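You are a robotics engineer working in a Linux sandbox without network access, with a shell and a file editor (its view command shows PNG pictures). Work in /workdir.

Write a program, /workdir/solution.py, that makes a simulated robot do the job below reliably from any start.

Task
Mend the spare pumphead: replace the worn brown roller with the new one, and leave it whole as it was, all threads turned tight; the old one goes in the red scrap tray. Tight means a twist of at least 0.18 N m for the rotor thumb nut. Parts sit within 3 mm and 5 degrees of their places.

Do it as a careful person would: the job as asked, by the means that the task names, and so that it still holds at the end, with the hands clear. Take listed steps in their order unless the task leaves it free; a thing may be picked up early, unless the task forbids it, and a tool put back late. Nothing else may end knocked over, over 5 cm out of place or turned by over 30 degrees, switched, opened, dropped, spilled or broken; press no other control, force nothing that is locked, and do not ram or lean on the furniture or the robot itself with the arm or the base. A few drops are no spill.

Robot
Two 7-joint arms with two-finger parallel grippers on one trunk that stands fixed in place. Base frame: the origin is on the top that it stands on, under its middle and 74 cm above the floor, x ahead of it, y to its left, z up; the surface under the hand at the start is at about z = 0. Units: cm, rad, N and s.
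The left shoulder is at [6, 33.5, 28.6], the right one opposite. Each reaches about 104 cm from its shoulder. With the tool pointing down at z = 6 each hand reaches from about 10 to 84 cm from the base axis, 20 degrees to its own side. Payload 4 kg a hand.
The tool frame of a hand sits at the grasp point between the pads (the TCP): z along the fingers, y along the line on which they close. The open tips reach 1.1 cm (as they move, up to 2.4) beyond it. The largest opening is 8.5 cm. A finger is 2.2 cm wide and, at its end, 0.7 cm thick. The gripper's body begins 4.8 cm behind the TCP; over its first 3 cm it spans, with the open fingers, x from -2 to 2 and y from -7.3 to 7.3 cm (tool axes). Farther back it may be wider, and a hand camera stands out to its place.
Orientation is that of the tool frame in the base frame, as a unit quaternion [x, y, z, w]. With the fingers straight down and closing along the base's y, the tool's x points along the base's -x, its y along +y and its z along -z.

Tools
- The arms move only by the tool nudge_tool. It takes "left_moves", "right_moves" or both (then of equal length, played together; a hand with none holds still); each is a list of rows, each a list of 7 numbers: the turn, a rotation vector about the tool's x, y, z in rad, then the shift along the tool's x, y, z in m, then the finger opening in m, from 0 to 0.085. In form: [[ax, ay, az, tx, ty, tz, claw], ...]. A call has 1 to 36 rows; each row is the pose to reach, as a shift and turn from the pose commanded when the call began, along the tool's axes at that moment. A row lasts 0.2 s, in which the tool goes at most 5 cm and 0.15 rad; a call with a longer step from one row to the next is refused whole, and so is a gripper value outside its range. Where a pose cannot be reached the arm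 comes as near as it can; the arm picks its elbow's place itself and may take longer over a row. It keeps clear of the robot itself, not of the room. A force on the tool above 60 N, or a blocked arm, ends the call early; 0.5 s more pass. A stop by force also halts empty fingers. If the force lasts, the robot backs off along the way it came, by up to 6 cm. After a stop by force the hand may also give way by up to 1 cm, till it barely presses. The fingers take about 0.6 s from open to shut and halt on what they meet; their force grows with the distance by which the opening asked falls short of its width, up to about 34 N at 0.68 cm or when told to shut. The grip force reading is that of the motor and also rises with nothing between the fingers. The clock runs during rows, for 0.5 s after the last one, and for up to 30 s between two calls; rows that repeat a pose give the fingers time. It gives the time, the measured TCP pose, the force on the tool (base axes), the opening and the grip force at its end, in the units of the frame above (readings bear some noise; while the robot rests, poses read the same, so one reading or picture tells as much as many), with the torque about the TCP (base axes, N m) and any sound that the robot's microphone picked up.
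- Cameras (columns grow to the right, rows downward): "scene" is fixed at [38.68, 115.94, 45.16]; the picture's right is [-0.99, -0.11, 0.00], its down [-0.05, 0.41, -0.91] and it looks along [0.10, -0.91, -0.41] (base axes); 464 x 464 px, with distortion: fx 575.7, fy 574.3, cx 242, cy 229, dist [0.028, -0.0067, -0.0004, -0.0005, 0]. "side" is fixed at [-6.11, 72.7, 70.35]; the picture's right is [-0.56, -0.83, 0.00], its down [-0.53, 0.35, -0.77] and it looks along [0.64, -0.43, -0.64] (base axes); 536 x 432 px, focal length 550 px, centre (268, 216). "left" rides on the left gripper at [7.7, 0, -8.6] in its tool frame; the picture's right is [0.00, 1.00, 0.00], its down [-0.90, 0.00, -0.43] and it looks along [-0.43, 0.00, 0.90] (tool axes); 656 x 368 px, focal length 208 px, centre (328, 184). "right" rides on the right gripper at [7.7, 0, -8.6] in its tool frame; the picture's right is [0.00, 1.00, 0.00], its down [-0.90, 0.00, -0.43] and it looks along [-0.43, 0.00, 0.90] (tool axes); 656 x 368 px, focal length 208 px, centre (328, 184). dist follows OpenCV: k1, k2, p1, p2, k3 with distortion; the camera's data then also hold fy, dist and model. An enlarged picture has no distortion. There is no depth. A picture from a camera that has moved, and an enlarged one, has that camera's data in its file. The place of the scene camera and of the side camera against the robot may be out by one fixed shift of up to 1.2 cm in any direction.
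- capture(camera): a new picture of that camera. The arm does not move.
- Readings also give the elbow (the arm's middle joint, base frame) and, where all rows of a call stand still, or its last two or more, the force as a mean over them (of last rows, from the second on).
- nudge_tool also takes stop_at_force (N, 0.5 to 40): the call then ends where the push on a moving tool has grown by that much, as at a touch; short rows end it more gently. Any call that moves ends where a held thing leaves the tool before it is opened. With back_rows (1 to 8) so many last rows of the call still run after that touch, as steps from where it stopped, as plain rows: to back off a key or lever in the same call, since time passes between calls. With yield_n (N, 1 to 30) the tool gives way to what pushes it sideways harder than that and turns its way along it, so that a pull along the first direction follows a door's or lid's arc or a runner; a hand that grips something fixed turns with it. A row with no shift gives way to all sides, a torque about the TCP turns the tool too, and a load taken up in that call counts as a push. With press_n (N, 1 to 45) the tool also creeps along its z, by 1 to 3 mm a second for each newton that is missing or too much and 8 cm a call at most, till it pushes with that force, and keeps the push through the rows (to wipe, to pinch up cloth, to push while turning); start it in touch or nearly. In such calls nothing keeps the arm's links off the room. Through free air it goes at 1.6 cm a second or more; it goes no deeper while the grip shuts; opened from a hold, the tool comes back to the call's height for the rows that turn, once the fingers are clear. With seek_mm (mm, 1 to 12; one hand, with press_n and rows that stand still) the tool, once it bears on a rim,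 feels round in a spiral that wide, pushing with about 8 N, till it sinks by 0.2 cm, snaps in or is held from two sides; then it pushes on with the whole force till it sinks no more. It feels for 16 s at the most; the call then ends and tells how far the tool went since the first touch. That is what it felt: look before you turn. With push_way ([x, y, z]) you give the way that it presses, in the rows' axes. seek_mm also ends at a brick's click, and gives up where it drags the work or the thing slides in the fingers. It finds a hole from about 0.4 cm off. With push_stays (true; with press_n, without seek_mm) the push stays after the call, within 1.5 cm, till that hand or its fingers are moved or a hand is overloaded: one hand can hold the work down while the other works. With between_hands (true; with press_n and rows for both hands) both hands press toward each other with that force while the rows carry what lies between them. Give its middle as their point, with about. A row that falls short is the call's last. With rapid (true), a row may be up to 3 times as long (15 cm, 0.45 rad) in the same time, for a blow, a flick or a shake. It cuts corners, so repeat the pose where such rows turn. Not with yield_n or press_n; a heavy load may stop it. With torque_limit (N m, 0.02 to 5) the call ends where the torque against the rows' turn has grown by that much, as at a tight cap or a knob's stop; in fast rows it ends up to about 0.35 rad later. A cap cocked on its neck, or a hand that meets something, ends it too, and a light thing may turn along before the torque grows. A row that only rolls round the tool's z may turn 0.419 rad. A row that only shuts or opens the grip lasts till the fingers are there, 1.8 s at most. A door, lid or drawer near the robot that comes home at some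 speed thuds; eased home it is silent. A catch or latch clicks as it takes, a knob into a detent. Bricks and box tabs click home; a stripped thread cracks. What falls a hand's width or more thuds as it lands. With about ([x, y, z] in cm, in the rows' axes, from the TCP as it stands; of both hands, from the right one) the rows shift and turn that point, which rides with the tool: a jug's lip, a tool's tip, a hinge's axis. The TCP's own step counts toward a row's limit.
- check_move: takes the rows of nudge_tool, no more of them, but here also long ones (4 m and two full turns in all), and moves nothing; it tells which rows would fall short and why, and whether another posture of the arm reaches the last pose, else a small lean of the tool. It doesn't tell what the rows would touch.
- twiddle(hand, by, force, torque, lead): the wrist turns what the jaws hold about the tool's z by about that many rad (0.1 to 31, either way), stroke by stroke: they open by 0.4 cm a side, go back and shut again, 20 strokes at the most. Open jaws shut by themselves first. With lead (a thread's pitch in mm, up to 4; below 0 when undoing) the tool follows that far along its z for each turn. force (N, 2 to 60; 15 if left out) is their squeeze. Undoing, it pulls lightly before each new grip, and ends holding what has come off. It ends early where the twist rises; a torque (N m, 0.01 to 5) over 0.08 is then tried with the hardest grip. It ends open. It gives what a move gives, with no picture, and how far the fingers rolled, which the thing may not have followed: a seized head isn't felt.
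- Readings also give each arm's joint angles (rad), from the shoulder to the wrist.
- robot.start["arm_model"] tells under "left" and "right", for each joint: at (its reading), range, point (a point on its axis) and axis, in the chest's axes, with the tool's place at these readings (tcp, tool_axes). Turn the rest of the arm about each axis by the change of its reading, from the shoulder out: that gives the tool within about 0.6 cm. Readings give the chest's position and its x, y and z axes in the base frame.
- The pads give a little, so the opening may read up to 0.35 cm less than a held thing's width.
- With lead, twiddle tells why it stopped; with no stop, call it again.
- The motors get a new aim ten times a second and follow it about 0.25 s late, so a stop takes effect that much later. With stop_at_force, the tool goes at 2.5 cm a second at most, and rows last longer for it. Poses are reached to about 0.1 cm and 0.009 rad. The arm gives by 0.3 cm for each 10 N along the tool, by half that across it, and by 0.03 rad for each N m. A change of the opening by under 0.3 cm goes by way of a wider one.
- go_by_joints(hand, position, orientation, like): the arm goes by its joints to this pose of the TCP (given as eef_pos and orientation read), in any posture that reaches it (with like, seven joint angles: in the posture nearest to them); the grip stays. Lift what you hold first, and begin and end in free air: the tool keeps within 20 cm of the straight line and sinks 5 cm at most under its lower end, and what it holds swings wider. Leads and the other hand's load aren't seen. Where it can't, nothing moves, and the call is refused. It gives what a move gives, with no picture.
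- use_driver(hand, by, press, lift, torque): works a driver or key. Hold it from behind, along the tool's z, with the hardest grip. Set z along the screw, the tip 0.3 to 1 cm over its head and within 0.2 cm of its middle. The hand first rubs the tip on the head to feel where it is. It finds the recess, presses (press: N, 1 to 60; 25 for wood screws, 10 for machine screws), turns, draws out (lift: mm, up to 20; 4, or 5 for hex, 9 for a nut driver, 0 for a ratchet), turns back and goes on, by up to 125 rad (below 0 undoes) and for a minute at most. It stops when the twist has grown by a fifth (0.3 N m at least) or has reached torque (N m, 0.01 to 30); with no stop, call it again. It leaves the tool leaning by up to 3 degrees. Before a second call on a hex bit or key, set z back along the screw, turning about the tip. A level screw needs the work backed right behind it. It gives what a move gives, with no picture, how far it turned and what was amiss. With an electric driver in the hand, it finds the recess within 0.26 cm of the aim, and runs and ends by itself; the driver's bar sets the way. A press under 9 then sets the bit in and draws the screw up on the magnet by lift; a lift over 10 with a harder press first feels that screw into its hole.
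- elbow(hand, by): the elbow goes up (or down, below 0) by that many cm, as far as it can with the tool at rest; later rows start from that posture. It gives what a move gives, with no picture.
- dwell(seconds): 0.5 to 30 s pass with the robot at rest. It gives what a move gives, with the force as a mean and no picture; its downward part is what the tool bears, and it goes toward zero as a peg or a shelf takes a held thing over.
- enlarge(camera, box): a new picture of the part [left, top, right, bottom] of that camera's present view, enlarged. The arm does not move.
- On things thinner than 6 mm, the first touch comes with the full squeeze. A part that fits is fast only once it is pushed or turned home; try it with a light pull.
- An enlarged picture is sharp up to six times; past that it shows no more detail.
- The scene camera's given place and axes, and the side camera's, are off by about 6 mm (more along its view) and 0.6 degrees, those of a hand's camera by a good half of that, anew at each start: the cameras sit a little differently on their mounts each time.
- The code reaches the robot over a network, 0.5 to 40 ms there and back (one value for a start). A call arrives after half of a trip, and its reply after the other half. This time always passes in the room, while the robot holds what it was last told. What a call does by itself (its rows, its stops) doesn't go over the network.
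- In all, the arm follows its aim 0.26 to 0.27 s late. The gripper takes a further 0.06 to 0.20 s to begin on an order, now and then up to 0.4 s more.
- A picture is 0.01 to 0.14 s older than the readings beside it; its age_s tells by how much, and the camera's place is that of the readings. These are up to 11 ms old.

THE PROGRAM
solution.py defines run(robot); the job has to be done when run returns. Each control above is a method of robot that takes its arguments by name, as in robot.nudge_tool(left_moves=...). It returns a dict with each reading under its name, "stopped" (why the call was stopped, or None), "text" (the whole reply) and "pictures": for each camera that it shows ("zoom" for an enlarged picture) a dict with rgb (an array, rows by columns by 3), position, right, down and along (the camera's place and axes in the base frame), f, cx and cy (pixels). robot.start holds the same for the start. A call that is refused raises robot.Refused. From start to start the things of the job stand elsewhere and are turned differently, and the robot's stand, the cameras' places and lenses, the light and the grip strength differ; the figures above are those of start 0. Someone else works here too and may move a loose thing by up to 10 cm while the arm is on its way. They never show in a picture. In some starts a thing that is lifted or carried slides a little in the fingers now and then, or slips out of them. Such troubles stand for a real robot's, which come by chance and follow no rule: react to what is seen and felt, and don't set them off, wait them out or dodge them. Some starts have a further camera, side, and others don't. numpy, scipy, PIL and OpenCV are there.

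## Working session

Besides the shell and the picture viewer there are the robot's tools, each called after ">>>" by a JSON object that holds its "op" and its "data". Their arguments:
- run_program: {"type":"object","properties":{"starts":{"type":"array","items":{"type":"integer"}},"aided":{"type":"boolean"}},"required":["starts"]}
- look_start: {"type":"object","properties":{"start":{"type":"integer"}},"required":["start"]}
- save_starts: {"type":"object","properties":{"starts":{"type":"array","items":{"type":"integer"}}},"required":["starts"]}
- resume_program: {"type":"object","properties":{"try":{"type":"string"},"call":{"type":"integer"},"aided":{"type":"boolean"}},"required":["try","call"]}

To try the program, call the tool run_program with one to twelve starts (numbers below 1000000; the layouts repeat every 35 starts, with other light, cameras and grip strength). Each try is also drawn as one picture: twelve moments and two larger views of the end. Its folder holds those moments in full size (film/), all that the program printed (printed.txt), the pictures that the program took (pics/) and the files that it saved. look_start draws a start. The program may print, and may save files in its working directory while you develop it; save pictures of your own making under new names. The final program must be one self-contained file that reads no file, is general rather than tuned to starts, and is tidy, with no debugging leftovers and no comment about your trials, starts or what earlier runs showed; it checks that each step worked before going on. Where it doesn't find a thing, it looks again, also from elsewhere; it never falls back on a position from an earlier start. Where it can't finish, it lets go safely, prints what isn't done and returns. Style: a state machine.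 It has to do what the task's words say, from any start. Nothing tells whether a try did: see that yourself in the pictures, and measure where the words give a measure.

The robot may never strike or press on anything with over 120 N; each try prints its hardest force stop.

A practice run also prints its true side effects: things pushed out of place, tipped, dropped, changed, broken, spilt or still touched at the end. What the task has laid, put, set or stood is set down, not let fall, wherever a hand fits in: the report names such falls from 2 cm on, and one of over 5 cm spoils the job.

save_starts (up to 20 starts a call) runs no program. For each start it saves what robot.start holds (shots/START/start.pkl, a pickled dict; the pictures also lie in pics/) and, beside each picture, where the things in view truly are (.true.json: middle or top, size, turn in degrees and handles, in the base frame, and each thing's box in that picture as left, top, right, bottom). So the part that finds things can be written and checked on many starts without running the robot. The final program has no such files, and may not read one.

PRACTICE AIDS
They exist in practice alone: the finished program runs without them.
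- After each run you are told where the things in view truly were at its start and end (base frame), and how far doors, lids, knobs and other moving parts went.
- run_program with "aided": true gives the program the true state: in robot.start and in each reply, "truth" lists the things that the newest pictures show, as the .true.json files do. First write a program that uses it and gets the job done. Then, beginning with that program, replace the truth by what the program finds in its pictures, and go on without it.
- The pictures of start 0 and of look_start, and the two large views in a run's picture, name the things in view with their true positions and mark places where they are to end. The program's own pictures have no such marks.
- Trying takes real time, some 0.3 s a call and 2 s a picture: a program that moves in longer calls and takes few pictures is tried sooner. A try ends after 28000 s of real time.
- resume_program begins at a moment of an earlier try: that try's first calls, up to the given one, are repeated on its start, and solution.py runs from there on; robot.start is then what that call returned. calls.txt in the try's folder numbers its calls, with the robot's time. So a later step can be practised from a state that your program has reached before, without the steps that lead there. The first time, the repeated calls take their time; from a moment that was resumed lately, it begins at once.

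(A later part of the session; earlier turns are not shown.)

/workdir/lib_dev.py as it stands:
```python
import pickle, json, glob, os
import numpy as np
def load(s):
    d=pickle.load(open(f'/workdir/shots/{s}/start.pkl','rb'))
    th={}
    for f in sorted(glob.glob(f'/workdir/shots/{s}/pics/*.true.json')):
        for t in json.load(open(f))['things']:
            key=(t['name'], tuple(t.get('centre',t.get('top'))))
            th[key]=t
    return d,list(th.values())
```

View /workdir/view/sheet0.png

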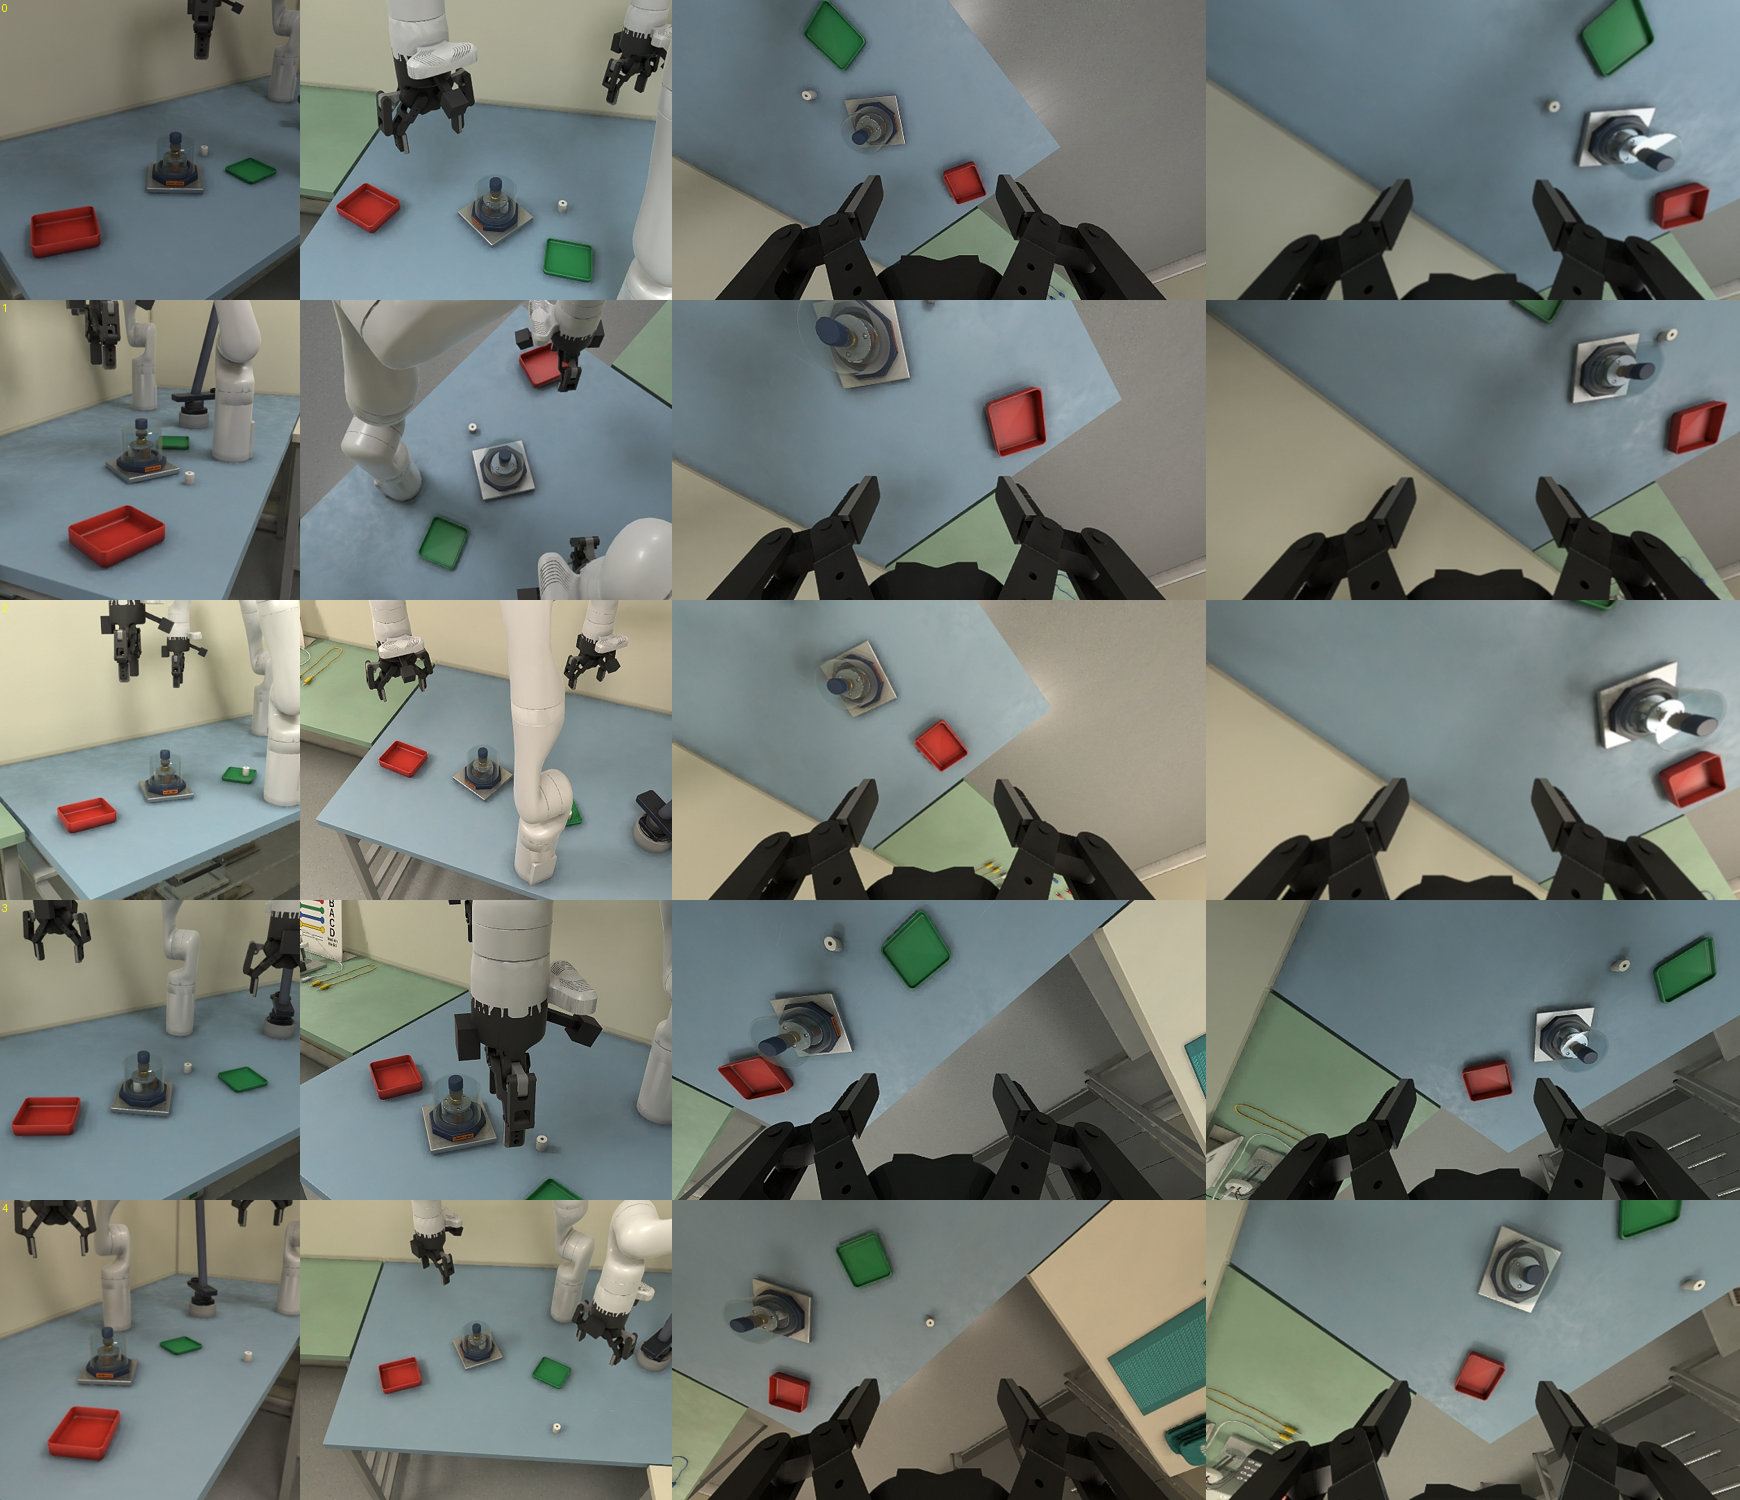

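View /workdir/view/sheet5.png

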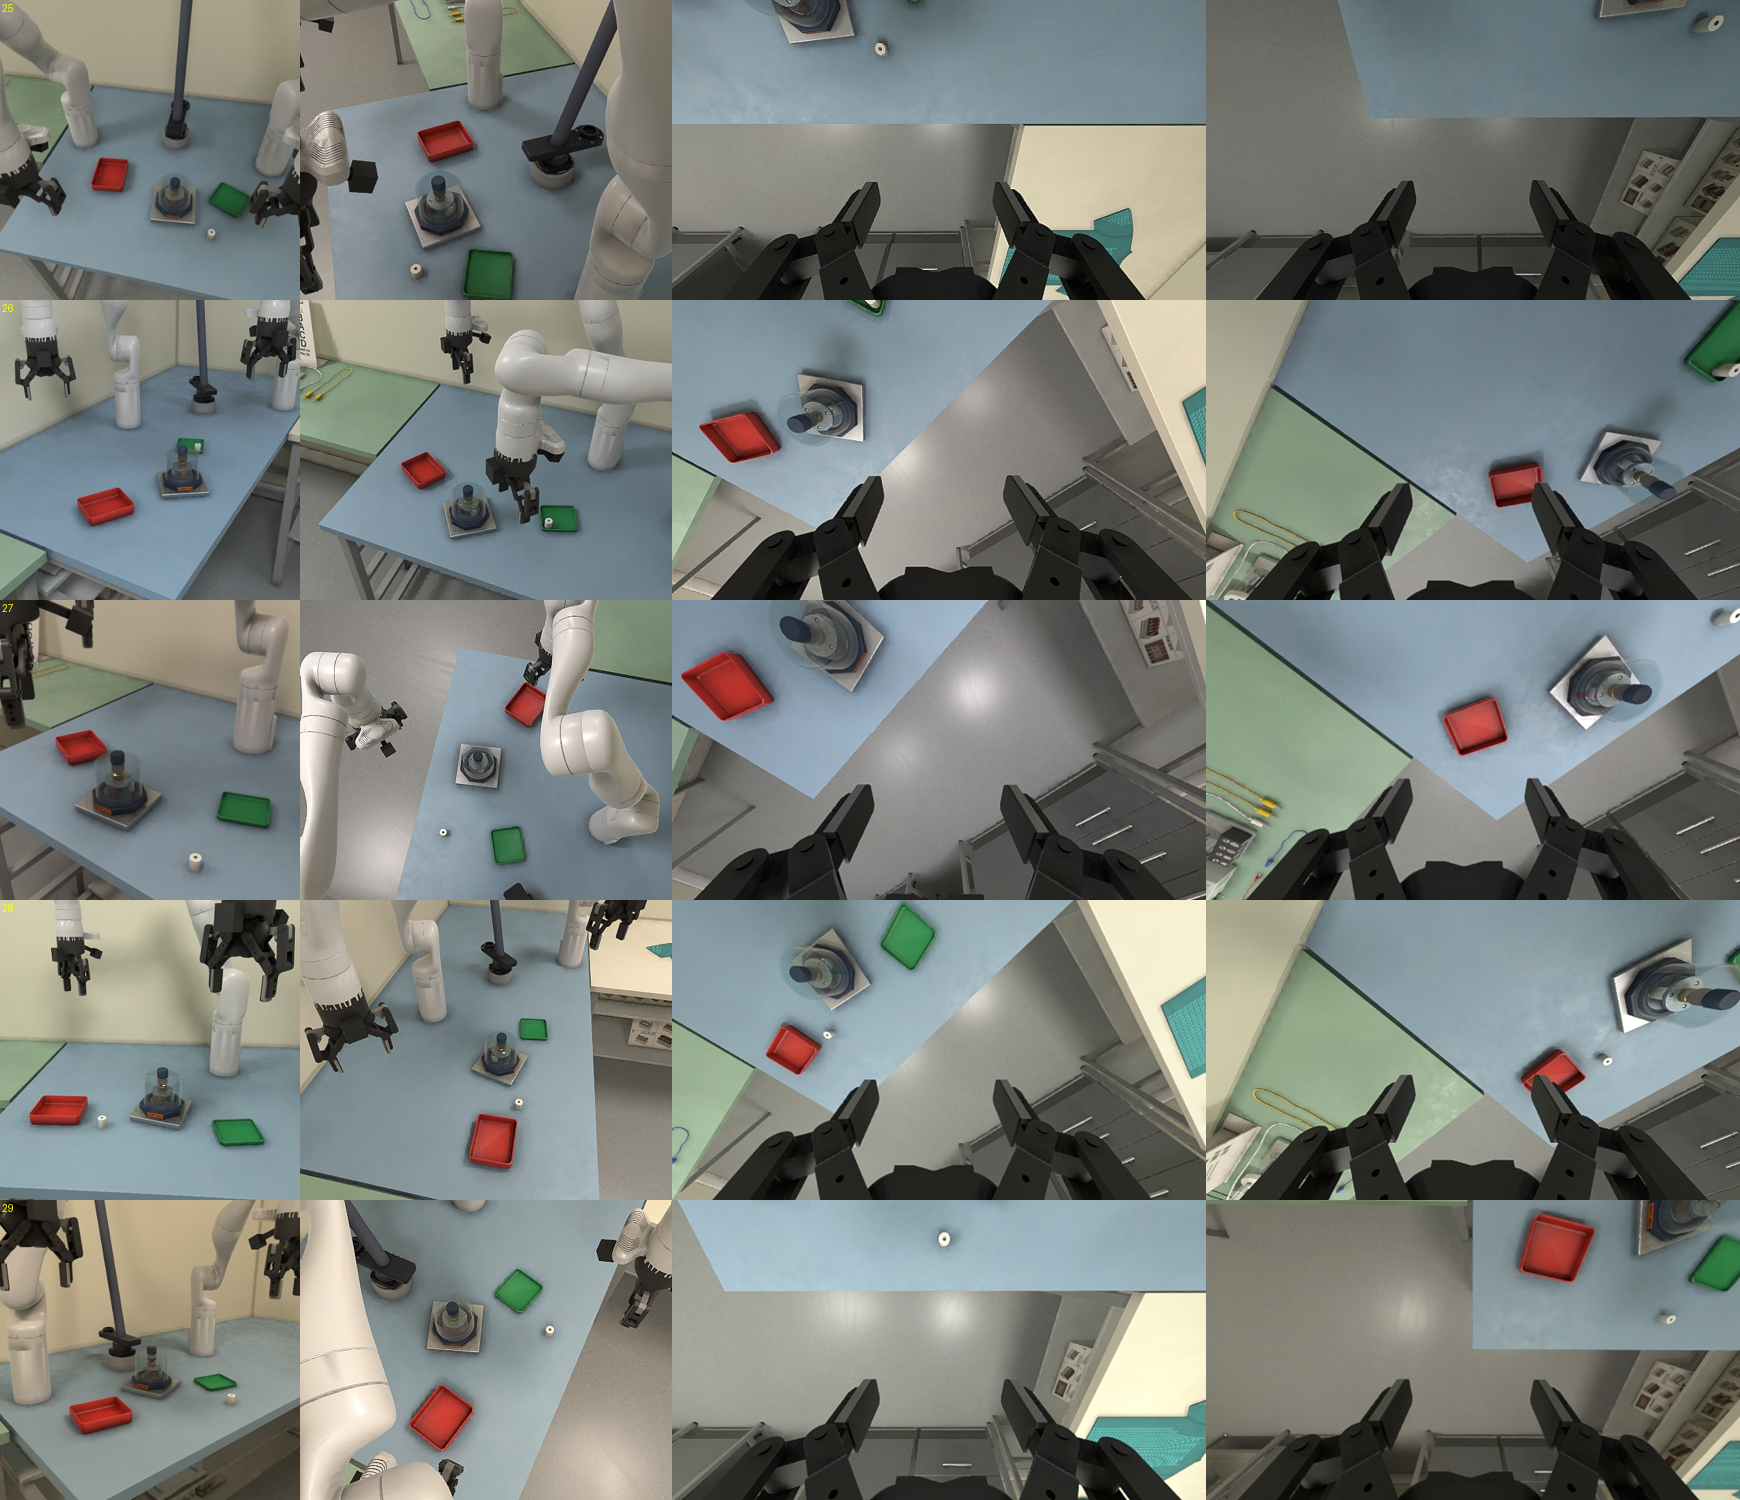

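View /workdir/view/sheet6.png

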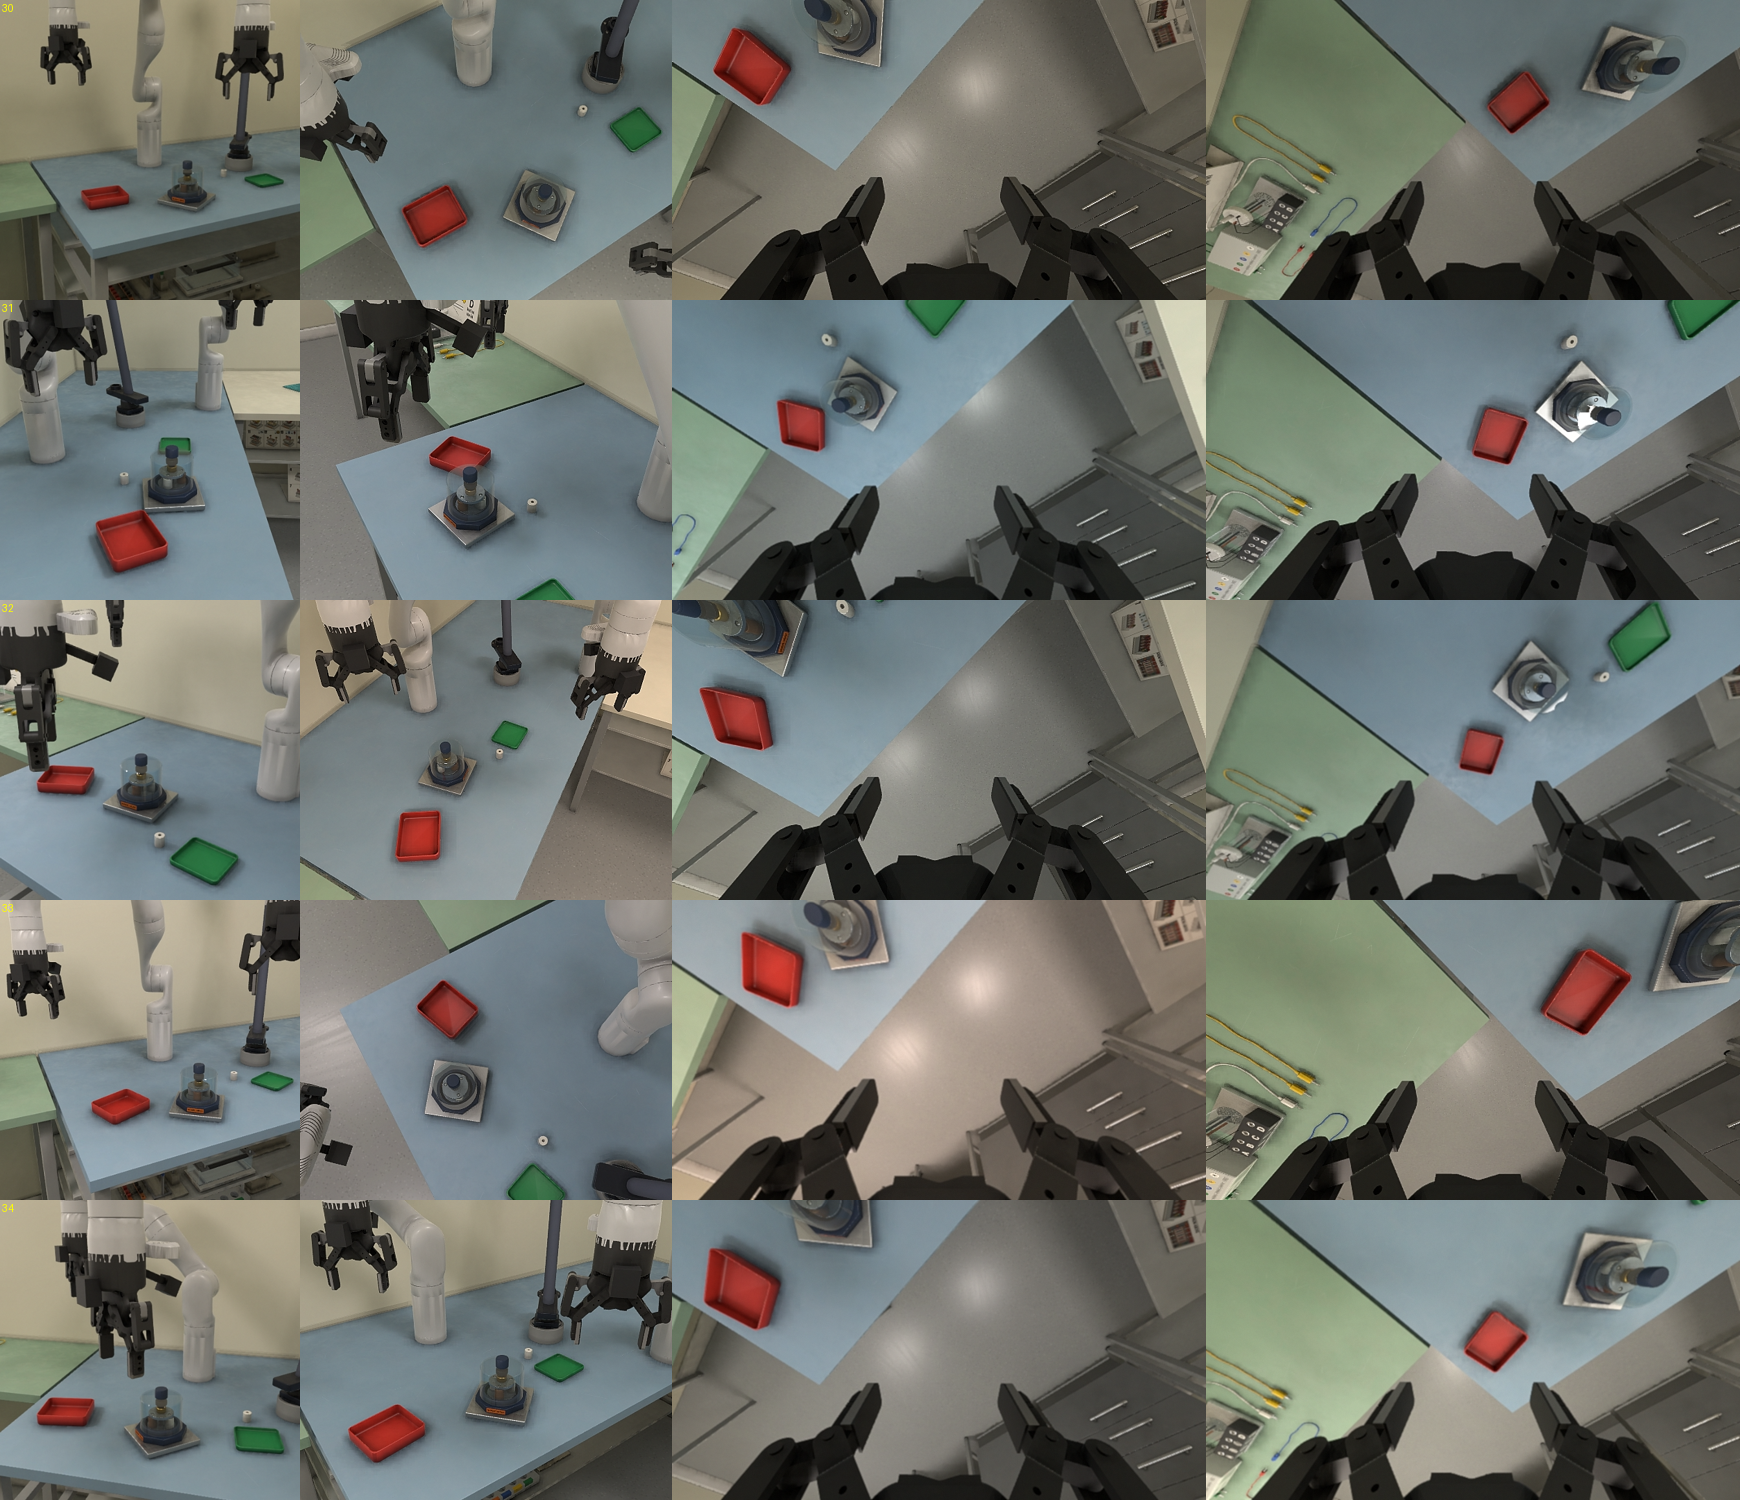

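```bash
cd /workdir; python3 -c "
from lib_dev import *
for s in range(35):
    d,th=load(s)
    p=[t for t in th if t['name']=='spare pumphead'][0]
    out=[]
    for t in th:
        if t['name'] in ('white roller','worn brown roller'):
            v=np.array(t['centre'])-p['centre']
            out.append('%s r%.2f a%.0f y%.0f'%(t['name'][:5],np.hypot(*v[:2]),(np.degrees(np.arctan2(v[1],v[0]))-p['yaw'])%360,t['yaw']-p['yaw']))
        elif t['name'] in ('rotor disc','brass collar','rotor thumb nut','clear rotor cover'):
            out.append('%s z%.1f %s y%.0f'%(t['name'][6:11],t['centre'][2],t['size'],t['yaw']-p['yaw']))
    print(s,' | '.join(sorted(out)))
    for t in th:
        if t['name'] in ('flow frame','plate board'): print('     ',t)
" | cut -c1-260
```

```text
0 colla z7.2 [2.2, 2.2, 1.2] y0 | disc z6.3 [5.6, 5.6, 0.6] y0 | rotor z7.6 [9.5, 9.5, 9.1] y0 | thumb z8.6 [2.6, 2.6, 1.7] y0 | white r2.08 a30 y0 | white r2.10 a150 y0 | worn  r2.10 a268 y0
1 colla z7.2 [2.2, 2.2, 1.2] y0 | disc z6.3 [5.6, 5.6, 0.6] y0 | rotor z7.6 [9.5, 9.5, 9.1] y0 | thumb z8.6 [2.6, 2.6, 1.7] y0 | white r2.06 a31 y0 | white r2.15 a150 y0 | worn  r2.12 a270 y0
      {'name': 'flow frame', 'centre': [59.7, 45.0, -14.6], 'size': [9.0, 5.4, 0.6], 'yaw': -135.0, 'tilt': 0, 'foot_top_z': [-14.9, -14.3]}
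2 colla z7.2 [2.2, 2.2, 1.2] y0 | disc z6.3 [5.6, 5.6, 0.6] y0 | rotor z7.6 [9.5, 9.5, 9.1] y0 | thumb z8.6 [2.6, 2.6, 1.7] y0 | white r2.06 a28 y0 | white r2.11 a152 y0 | worn  r2.15 a269 y0
3 colla z7.2 [2.2, 2.2, 1.2] y0 | disc z6.3 [5.6, 5.6, 0.6] y0 | rotor z7.6 [9.5, 9.5, 9.1] y0 | thumb z8.6 [2.6, 2.6, 1.7] y0 | white r2.10 a149 y0 | white r2.14 a31 y0 | worn  r2.01 a270 y0
4 colla z7.2 [2.2, 2.2, 1.2] y0 | disc z6.3 [5.6, 5.6, 0.6] y0 | rotor z7.6 [9.5, 9.5, 9.1] y0 | thumb z8.6 [2.6, 2.6, 1.7] y0 | white r2.02 a29 y0 | white r2.13 a151 y0 | worn  r2.12 a271 y0
5 colla z7.2 [2.2, 2.2, 1.2] y0 | disc z6.3 [5.6, 5.6, 0.6] y0 | rotor z7.6 [9.5, 9.5, 9.1] y0 | thumb z8.6 [2.6, 2.6, 1.7] y0 | white r2.06 a30 y0 | white r2.12 a151 y0 | worn  r2.09 a269 y0
6 colla z7.2 [2.2, 2.2, 1.2] y0 | disc z6.3 [5.6, 5.6, 0.6] y0 | rotor z7.6 [9.5, 9.5, 9.1] y0 | thumb z8.6 [2.6, 2.6, 1.7] y0 | white r2.06 a28 y0 | white r2.12 a150 y0 | worn  r2.14 a270 y0
7 colla z7.2 [2.2, 2.2, 1.2] y0 | disc z6.3 [5.6, 5.6, 0.6] y0 | rotor z7.6 [9.5, 9.5, 9.1] y0 | thumb z8.6 [2.6, 2.6, 1.7] y0 | white r2.06 a148 y0 | white r2.10 a29 y0 | worn  r2.06 a270 y0
8 colla z7.2 [2.2, 2.2, 1.2] y0 | disc z6.3 [5.6, 5.6, 0.6] y0 | rotor z7.6 [9.5, 9.5, 9.1] y0 | thumb z8.6 [2.6, 2.6, 1.7] y0 | white r2.10 a150 y0 | white r2.15 a29 y0 | worn  r2.02 a270 y0
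9 colla z7.2 [2.2, 2.2, 1.2] y0 | disc z6.3 [5.6, 5.6, 0.6] y0 | rotor z7.6 [9.5, 9.5, 9.1] y0 | thumb z8.6 [2.6, 2.6, 1.7] y0 | white r2.06 a30 y0 | white r2.12 a151 y0 | worn  r2.09 a269 y0
10 colla z7.2 [2.2, 2.2, 1.2] y0 | disc z6.3 [5.6, 5.6, 0.6] y0 | rotor z7.6 [9.5, 9.5, 9.1] y0 | thumb z8.6 [2.6, 2.6, 1.7] y0 | white r2.08 a149 y0 | white r2.15 a32 y0 | worn  r2.10 a271 y0
11 colla z7.2 [2.2, 2.2, 1.2] y0 | disc z6.3 [5.6, 5.6, 0.6] y0 | rotor z7.6 [9.5, 9.5, 9.1] y0 | thumb z8.6 [2.6, 2.6, 1.7] y0 | white r2.02 a151 y0 | white r2.14 a28 y0 | worn  r2.12 a269 y0
12 colla z7.2 [2.2, 2.2, 1.2] y0 | disc z6.3 [5.6, 5.6, 0.6] y0 | rotor z7.6 [9.5, 9.5, 9.1] y0 | thumb z8.6 [2.6, 2.6, 1.7] y0 | white r2.06 a28 y0 | white r2.12 a151 y0 | worn  r2.19 a269 y0
13 colla z7.2 [2.2, 2.2, 1.2] y0 | disc z6.3 [5.6, 5.6, 0.6] y0 | rotor z7.6 [9.5, 9.5, 9.1] y0 | thumb z8.6 [2.6, 2.6, 1.7] y0 | white r2.08 a151 y0 | white r2.10 a29 y0 | worn  r2.15 a268 y0
14 colla z7.2 [2.2, 2.2, 1.2] y0 | disc z6.3 [5.6, 5.6, 0.6] y0 | rotor z7.6 [9.5, 9.5, 9.1] y0 | thumb z8.6 [2.6, 2.6, 1.7] y0 | white r2.06 a151 y0 | white r2.09 a30 y0 | worn  r2.05 a270 y0
15 colla z7.2 [2.2, 2.2, 1.2] y0 | disc z6.3 [5.6, 5.6, 0.6] y0 | rotor z7.6 [9.5, 9.5, 9.1] y0 | thumb z8.6 [2.6, 2.6, 1.7] y0 | white r2.09 a31 y0 | white r2.19 a151 y0 | worn  r2.06 a270 y0
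16 colla z7.2 [2.2, 2.2, 1.2] y0 | disc z6.3 [5.6, 5.6, 0.6] y0 | rotor z7.6 [9.5, 9.5, 9.1] y0 | thumb z8.6 [2.6, 2.6, 1.7] y0 | white r2.13 a151 y0 | white r2.14 a31 y0 | worn  r2.12 a271 y0
17 colla z7.2 [2.2, 2.2, 1.2] y0 | disc z6.3 [5.6, 5.6, 0.6] y0 | rotor z7.6 [9.5, 9.5, 9.1] y0 | thumb z8.6 [2.6, 2.6, 1.7] y0 | white r2.11 a149 y0 | white r2.19 a30 y0 | worn  r2.14 a271 y0
18 colla z7.2 [2.2, 2.2, 1.2] y0 | disc z6.3 [5.6, 5.6, 0.6] y0 | rotor z7.6 [9.5, 9.5, 9.1] y0 | thumb z8.6 [2.6, 2.6, 1.7] y0 | white r2.02 a151 y0 | white r2.10 a28 y0 | worn  r2.15 a270 y0
19 colla z7.2 [2.2, 2.2, 1.2] y0 | disc z6.3 [5.6, 5.6, 0.6] y0 | rotor z7.6 [9.5, 9.5, 9.1] y0 | thumb z8.6 [2.6, 2.6, 1.7] y0 | white r2.12 a151 y0 | worn  r2.12 a267 y0
20 colla z7.2 [2.2, 2.2, 1.2] y0 | disc z6.3 [5.6, 5.6, 0.6] y0 | rotor z7.6 [9.5, 9.5, 9.1] y0 | thumb z8.6 [2.6, 2.6, 1.7] y0 | white r2.09 a29 y0 | white r2.13 a151 y0 | worn  r2.16 a269 y0
21 colla z7.2 [2.2, 2.2, 1.2] y0 | disc z6.3 [5.6, 5.6, 0.6] y0 | rotor z7.6 [9.5, 9.5, 9.1] y0 | thumb z8.6 [2.6, 2.6, 1.7] y0 | white r2.06 a148 y0 | white r2.11 a30 y0 | worn  r2.08 a270 y0
22 colla z7.2 [2.2, 2.2, 1.2] y0 | disc z6.3 [5.6, 5.6, 0.6] y0 | rotor z7.6 [9.5, 9.5, 9.1] y0 | thumb z8.6 [2.6, 2.6, 1.7] y0 | white r2.12 a149 y0 | white r2.15 a29 y0 | worn  r2.06 a270 y0
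23 colla z7.2 [2.2, 2.2, 1.2] y0 | disc z6.3 [5.6, 5.6, 0.6] y0 | rotor z7.6 [9.5, 9.5, 9.1] y0 | thumb z8.6 [2.6, 2.6, 1.7] y0 | white r2.06 a148 y0 | white r2.10 a29 y0 | worn  r2.06 a270 y0
24 colla z7.2 [2.2, 2.2, 1.2] y0 | disc z6.3 [5.6, 5.6, 0.6] y0 | rotor z7.6 [9.5, 9.5, 9.1] y0 | thumb z8.6 [2.6, 2.6, 1.7] y0 | white r2.06 a31 y0 | white r2.09 a152 y0 | worn  r2.12 a270 y0
25 colla z7.2 [2.2, 2.2, 1.2] y0 | disc z6.3 [5.6, 5.6, 0.6] y0 | rotor z7.6 [9.5, 9.5, 9.1] y0 | thumb z8.6 [2.6, 2.6, 1.7] y0 | white r2.08 a29 y0 | worn  r2.11 a269 y0
26 colla z7.2 [2.2, 2.2, 1.2] y0 | disc z6.3 [5.6, 5.6, 0.6] y0 | rotor z7.6 [9.5, 9.5, 9.1] y0 | thumb z8.6 [2.6, 2.6, 1.7] y0 | white r2.06 a151 y0 | white r2.12 a29 y0 | worn  r2.12 a272 y0
      {'name': 'plate board', 'centre': [42.5, -67.9, -15.7], 'size': [26.0, 32.0, 1.6], 'yaw': 135.0, 'tilt': 0, 'foot_top_z': [-16.5, -14.9]}
27 colla z7.2 [2.2, 2.2, 1.2] y0 | disc z6.3 [5.6, 5.6, 0.6] y0 | rotor z7.6 [9.5, 9.5, 9.1] y0 | thumb z8.6 [2.6, 2.6, 1.7] y0 | white r2.04 a29 y0 | white r2.06 a153 y0 | worn  r2.13 a269 y0
28 colla z7.2 [2.2, 2.2, 1.2] y0 | disc z6.3 [5.6, 5.6, 0.6] y0 | rotor z7.6 [9.5, 9.5, 9.1] y0 | thumb z8.6 [2.6, 2.6, 1.7] y0 | white r2.06 a32 y0 | white r2.10 a151 y0 | worn  r2.15 a269 y0
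29 colla z7.2 [2.2, 2.2, 1.2] y0 | disc z6.3 [5.6, 5.6, 0.6] y0 | rotor z7.6 [9.5, 9.5, 9.1] y0 | thumb z8.6 [2.6, 2.6, 1.7] y0 | white r2.13 a29 y0 | worn  r2.12 a269 y0
30 colla z7.2 [2.2, 2.2, 1.2] y0 | disc z6.3 [5.6, 5.6, 0.6] y0 | rotor z7.6 [9.5, 9.5, 9.1] y0 | thumb z8.6 [2.6, 2.6, 1.7] y0 | white r2.09 a29 y0 | white r2.13 a151 y0 | worn  r2.06 a268 y0
31 colla z7.2 [2.2, 2.2, 1.2] y0 | disc z6.3 [5.6, 5.6, 0.6] y0 | rotor z7.6 [9.5, 9.5, 9.1] y0 | thumb z8.6 [2.6, 2.6, 1.7] y0 | white r2.06 a149 y0 | white r2.11 a31 y0 | worn  r2.08 a271 y0
32 colla z7.2 [2.2, 2.2, 1.2] y0 | disc z6.3 [5.6, 5.6, 0.6] y0 | rotor z7.6 [9.5, 9.5, 9.1] y0 | thumb z8.6 [2.6, 2.6, 1.7] y0 | white r2.11 a32 y0 | white r2.15 a149 y0 | worn  r2.14 a270 y0
33 colla z7.2 [2.2, 2.2, 1.2] y0 | disc z6.3 [5.6, 5.6, 0.6] y0 | rotor z7.6 [9.5, 9.5, 9.1] y0 | thumb z8.6 [2.6, 2.6, 1.7] y0 | white r2.00 a30 y0 | white r2.15 a151 y0 | worn  r2.11 a268 y0
34 colla z7.2 [2.2, 2.2, 1.2] y0 | disc z6.3 [5.6, 5.6, 0.6] y0 | rotor z7.6 [9.5, 9.5, 9.1] y0 | thumb z8.6 [2.6, 2.6, 1.7] y0 | white r2.08 a150 y0 | white r2.10 a30 y0 | worn  r2.11 a270 y0
```

```bash
cd /workdir; cat > base_dev.py <<'EOF'
import numpy as np, cv2, pickle, time
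from scipy.spatial.transform import Rotation as Rot
from PIL import Image

def down(yaw):
    return Rot.from_euler('z', yaw).as_matrix() @ np.diag([-1., 1., -1.])

class Arm:
    def __init__(s, robot, side):
        s.r = robot; s.side = side; s.last = robot.start; s.open = robot.start[side+'_gripper_width']
        s.open = min(s.open, 8.5)
    @property
    def p(s): return np.array(s.last[s.side+'_eef_pos'], float)
    @property
    def R(s): return Rot.from_quat(s.last[s.side+'_orientation']).as_matrix()
    def show(s, tag):
        l = s.last; k = s.side
        print(tag, 't', l['time'], 'p', l[k+'_eef_pos'], 'q', l[k+'_orientation'], 'F', l[k+'_ft_force'], 'T', l[k+'_torque'], 'w', l[k+'_gripper_width'], 'gf', l[k+'_gripper_force'], 'j', l[k+'_joint angles'], 'stop', l['stopped'], list(l.get('pictures', {})))
    def move(s, p=None, R=None, w=None, step=4.0, hold=0, **kw):
        p0, R0 = s.p, s.R
        p = p0 if p is None else np.array(p, float); R = R0 if R is None else R
        if w is not None: s.open = w
        d = R0.T @ (p-p0); rv = Rot.from_matrix(R0.T @ R).as_rotvec()
        n = int(max(1, np.ceil(np.linalg.norm(d)/step), np.ceil(np.linalg.norm(rv)/0.14)))
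        rows = [list(rv*k/n)+list(d*k/n/100)+[s.open/100] for k in range(1, n+1)]
        rows += [rows[-1]]*hold
        s.last = s.r.nudge_tool(**{s.side+'_moves': [[float(x) for x in r] for r in rows]}, **kw)
        return s.last
    def zoom(s, pt, half, name=None, cam=None):
        cam = cam or s.side
        if cam == s.side:
            R = s.R; c = dict(position=s.p+R@[7.7,0,-8.6], right=R@[0,1,0], down=R@[-.9026,0,-.4305], along=R@[-.4305,0,.9026], f=208.2, cx=328, cy=184)
        else: c = s.r.start['pictures'][cam]
        v = np.array(pt)-c['position']; z = v@c['along']
        u = c['cx']+c['f']*(v@c['right'])/z; w = c['cy']+c['f']*(v@c['down'])/z; h = c['f']*half/z
        box = [int(u-h), int(w-h), int(u+h), int(w+h)]
        r = s.r.enlarge(camera=cam, box=box)
        z = r['pictures']['zoom']
        print('zoom', name, box, {k:(v.shape if k=='rgb' else v) for k,v in z.items()})
        if name: Image.fromarray(z['rgb']).save(name+'.png')
        return z
def truth(r, name):
    for t in r['truth']:
        if t['name'] == name and 'centre' in t: return t
EOF
cat base_dev.py > solution.py; cat >> solution.py <<'EOF'

def run(robot):
    print(robot.start['truth'])
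    a = Arm(robot, 'left')
    P = np.array(truth(robot.start, 'spare pumphead')['centre']); P[2] = 0
    t=time.time()
    a.move(P+[0,0,20], down(0)); a.show('above'); print(time.time()-t); print(a.last['text'])
    t=time.time()
    a.zoom(P+[0,0,6], 9, 'z1'); print(time.time()-t)
    a.zoom(P+[0,0,6], 9, 'z1s', 'scene')
    a.zoom(P+[0,0,6], 9, 'z1d', 'side')
    a.move(P+[0,0,12.5]); a.show('down')
    a.move(P+[0,0,12.5], w=0, hold=1); a.show('grip'); print(a.last['text'])
    a.zoom(P+[0,0,10], 7, 'z2')
    a.zoom(P+[0,0,10], 7, 'z2s', 'scene')
    a.move(P+[0,0,21], step=1); a.show('lift')
    r = robot.dwell(seconds=1); print(r['text'])
    a.zoom(P+[0,0,10], 12, 'z3s', 'scene')
    Q = P+[0,16,0]
    a.move(Q+[0,0,21], step=3); a.show('over')
    a.move(Q+[0,0,10.5], step=3); a.show('over')
    a.move(Q+[0,0,8.5], step=.2, stop_at_force=4); a.show('touch'); print(a.last['text'])
    a.move(w=6, hold=1); a.show('open')
    a.move(Q+[0,0,18]); a.show('up')
    a.move(P+[0,0,14]); a.show('up')
    a.zoom(P+[0,0,6], 6, 'z4')
    a.zoom(P+[0,0,5], 6, 'z4s', 'scene')
    a.zoom(P+[0,0,5], 6, 'z4d', 'side')
    a.move(P+[0,0,14], down(-np.pi/2)); a.show('turned')
    a.zoom(P+[0,0,6], 6, 'z5')
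    a.move(P+[7.7,0,14], down(0)); a.show('turned')
    a.zoom(P+[0,0,6], 5, 'z6')
EOF
```

```text
(no output)
```

>>> {"op": "run_program", "data": {"starts": [0], "aided": true}}

```text
start 0: the program ran to its end; ended at 26 s after 24 calls; force stops 0; side effects: none; picture: runs/003_start0/film.png
truly, at the start (base frame, cm): spare pumphead middle [43.0, 36.7, 4.2], turned -175.0 degrees; new roller middle [36.0, 21.8, 1.2], turned 67.0 degrees; white roller middle [41.3, 35.5, 4.7], turned -175.0 degrees; white roller middle [44.9, 35.8, 4.7], turned -175.0 degrees; rotor disc middle [43.0, 36.7, 6.3], turned -175.0 degrees; brass collar middle [43.0, 36.7, 7.2], turned -175.0 degrees; rotor thumb nut middle [43.0, 36.7, 8.6], turned -175.0 degrees; clear rotor cover middle [43.0, 36.7, 7.6], turned -175.0 degrees; worn brown roller middle [42.9, 38.8, 4.7], turned -175.0 degrees; red scrap tray top [61.9, 60.6, 0.4], turned -157.0 degrees; green spares tray middle [24.4, 30.9, 0.6], turned -137.0 degrees; red scrap tray middle [61.9, 60.6, 1.4], turned -157.0 degrees
truly, at the end (base frame, cm): spare pumphead middle [43.0, 36.7, 4.2], turned -175.0 degrees; new roller middle [36.0, 21.8, 1.2], turned 67.0 degrees; white roller middle [41.3, 35.5, 4.7], turned -175.0 degrees; white roller middle [44.9, 35.8, 4.7], turned -175.0 degrees; rotor disc middle [43.0, 36.7, 6.3], turned -175.0 degrees; brass collar middle [43.0, 36.7, 7.2], turned -175.0 degrees; rotor thumb nut middle [43.0, 36.7, 8.6], turned -175.0 degrees; clear rotor cover middle [43.1, 52.8, 4.6], turned -175.0 degrees; worn brown roller middle [42.9, 38.8, 4.7], turned -175.0 degrees; red scrap tray top [61.9, 60.6, 0.4], turned -157.0 degrees; red scrap tray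 middle [61.9, 60.6, 1.4], turned -157.0 degrees; green spares tray middle [24.4, 30.9, 0.6], turned -137.0 degrees
eft hand): the force on the tool changed by as much as was asked; the commanded pose now lies on the row's line, as far along as the tool got
open t 16.1 p [43.09, 52.81, 9.49] q [0.0, 1.0, 0.0, -0.001] F [0.1, 0.8, -0.7] T [0.02, -0.01, -0.02] w 5.96 gf 0.1 j [-0.169, 0.574, 0.464, 1.909, -0.365, 0.744, -2.3] stop None []
up t 17.3 p [42.57, 52.69, 18.0] q [0.0, 1.0, 0.001, 0.0] F [-0.8, 0.1, -0.8] T [0.03, -0.01, 0.0] w 6.01 gf 0.2 j [-0.099, 0.421, 0.548, 1.822, -0.26, 0.969, -2.384] stop None []
up t 19.0 p [43.1, 36.51, 14.01] q [0.0, 1.0, 0.001, -0.001] F [0.0, 0.9, 0.2] T [0.0, 0.01, -0.02] w 5.98 gf 0.1 j [0.29, 0.403, 0.513, 2.012, -0.272, 0.794, -2.761] stop None []
zoom z4 [261, 112, 398, 249] {'position': array([35.41, 36.49, 22.57]), 'right': array([-7.e-04,  1.e+00,  6.e-04]), 'down': array([9.037e-01, 4.000e-04, 4.280e-01]), 'along': array([ 4.280e-01,  9.000e-04, -9.037e-01]), 'f': 559.2, 'cx': 324.0, 'cy': 193.4, 'age_s': 0.035, 'rgb': (368, 656, 3)}
zoom z4s [232, 216, 310, 294] {'position': array([ 38.68, 115.94,  45.16]), 'right': array([-0.9938, -0.1116,  0.    ]), 'down': array([-0.0458,  0.408 , -0.9118]), 'along': array([ 0.1017, -0.9061, -0.4106]), 'f': 3417.7, 'cx': 59.7, 'cy': 77.2, 'age_s': 0.095, 'rgb': (464, 464, 3)}
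zoom z4d [245, 251, 320, 326] {'position': array([-6.11, 72.7 , 70.35]), 'right': array([-0.5584, -0.8296,  0.    ]), 'down': array([-0.5273,  0.3549, -0.772 ]), 'along': array([ 0.6404, -0.4311, -0.6356]), 'f': 3170.3, 'cx': 184.5, 'cy': -201.6, 'age_s': 0.061, 'rgb': (432, 536, 3)}
turned t 22.7 p [43.22, 36.92, 14.0] q [0.707, 0.707, 0.001, 0.0] F [0.1, -0.8, -0.4] T [0.0, 0.0, -0.01] w 6.01 gf 0.0 j [-0.031, 0.379, 0.099, 2.0, -0.052, 0.763, -1.408] stop None []
zoom z5 [257, 116, 393, 252] {'position': array([43.21, 44.56, 22.59]), 'right': array([1.0e+00, 7.0e-04, 2.1e-03]), 'down': array([-3.000e-04, -9.031e-01,  4.294e-01]), 'along': array([ 0.0022, -0.4294, -0.9031]), 'f': 563.3, 'cx': 336.1, 'cy': 184.0, 'age_s': 0.024, 'rgb': (368, 656, 3)}
turned t 25.9 p [50.59, 36.79, 14.0] q [0.0, 1.0, 0.0, 0.0] F [0.0, -0.4, -0.4] T [-0.01, -0.02, -0.03] w 5.97 gf 0.0 j [0.248, 0.543, 0.492, 1.77, -0.314, 0.908, -2.761] stop None []
zoom z6 [257, 17, 396, 155] {'position': array([42.88, 36.74, 22.56]), 'right': array([-1.e-03,  1.e+00, -2.e-04]), 'down': array([0.9028, 0.001 , 0.43  ]), 'along': array([ 4.300e-01,  2.000e-04, -9.028e-01]), 'f': 555.1, 'cx': 332.0, 'cy': 445.3, 'age_s': 0.026, 'rgb': (368, 656, 3)}
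```

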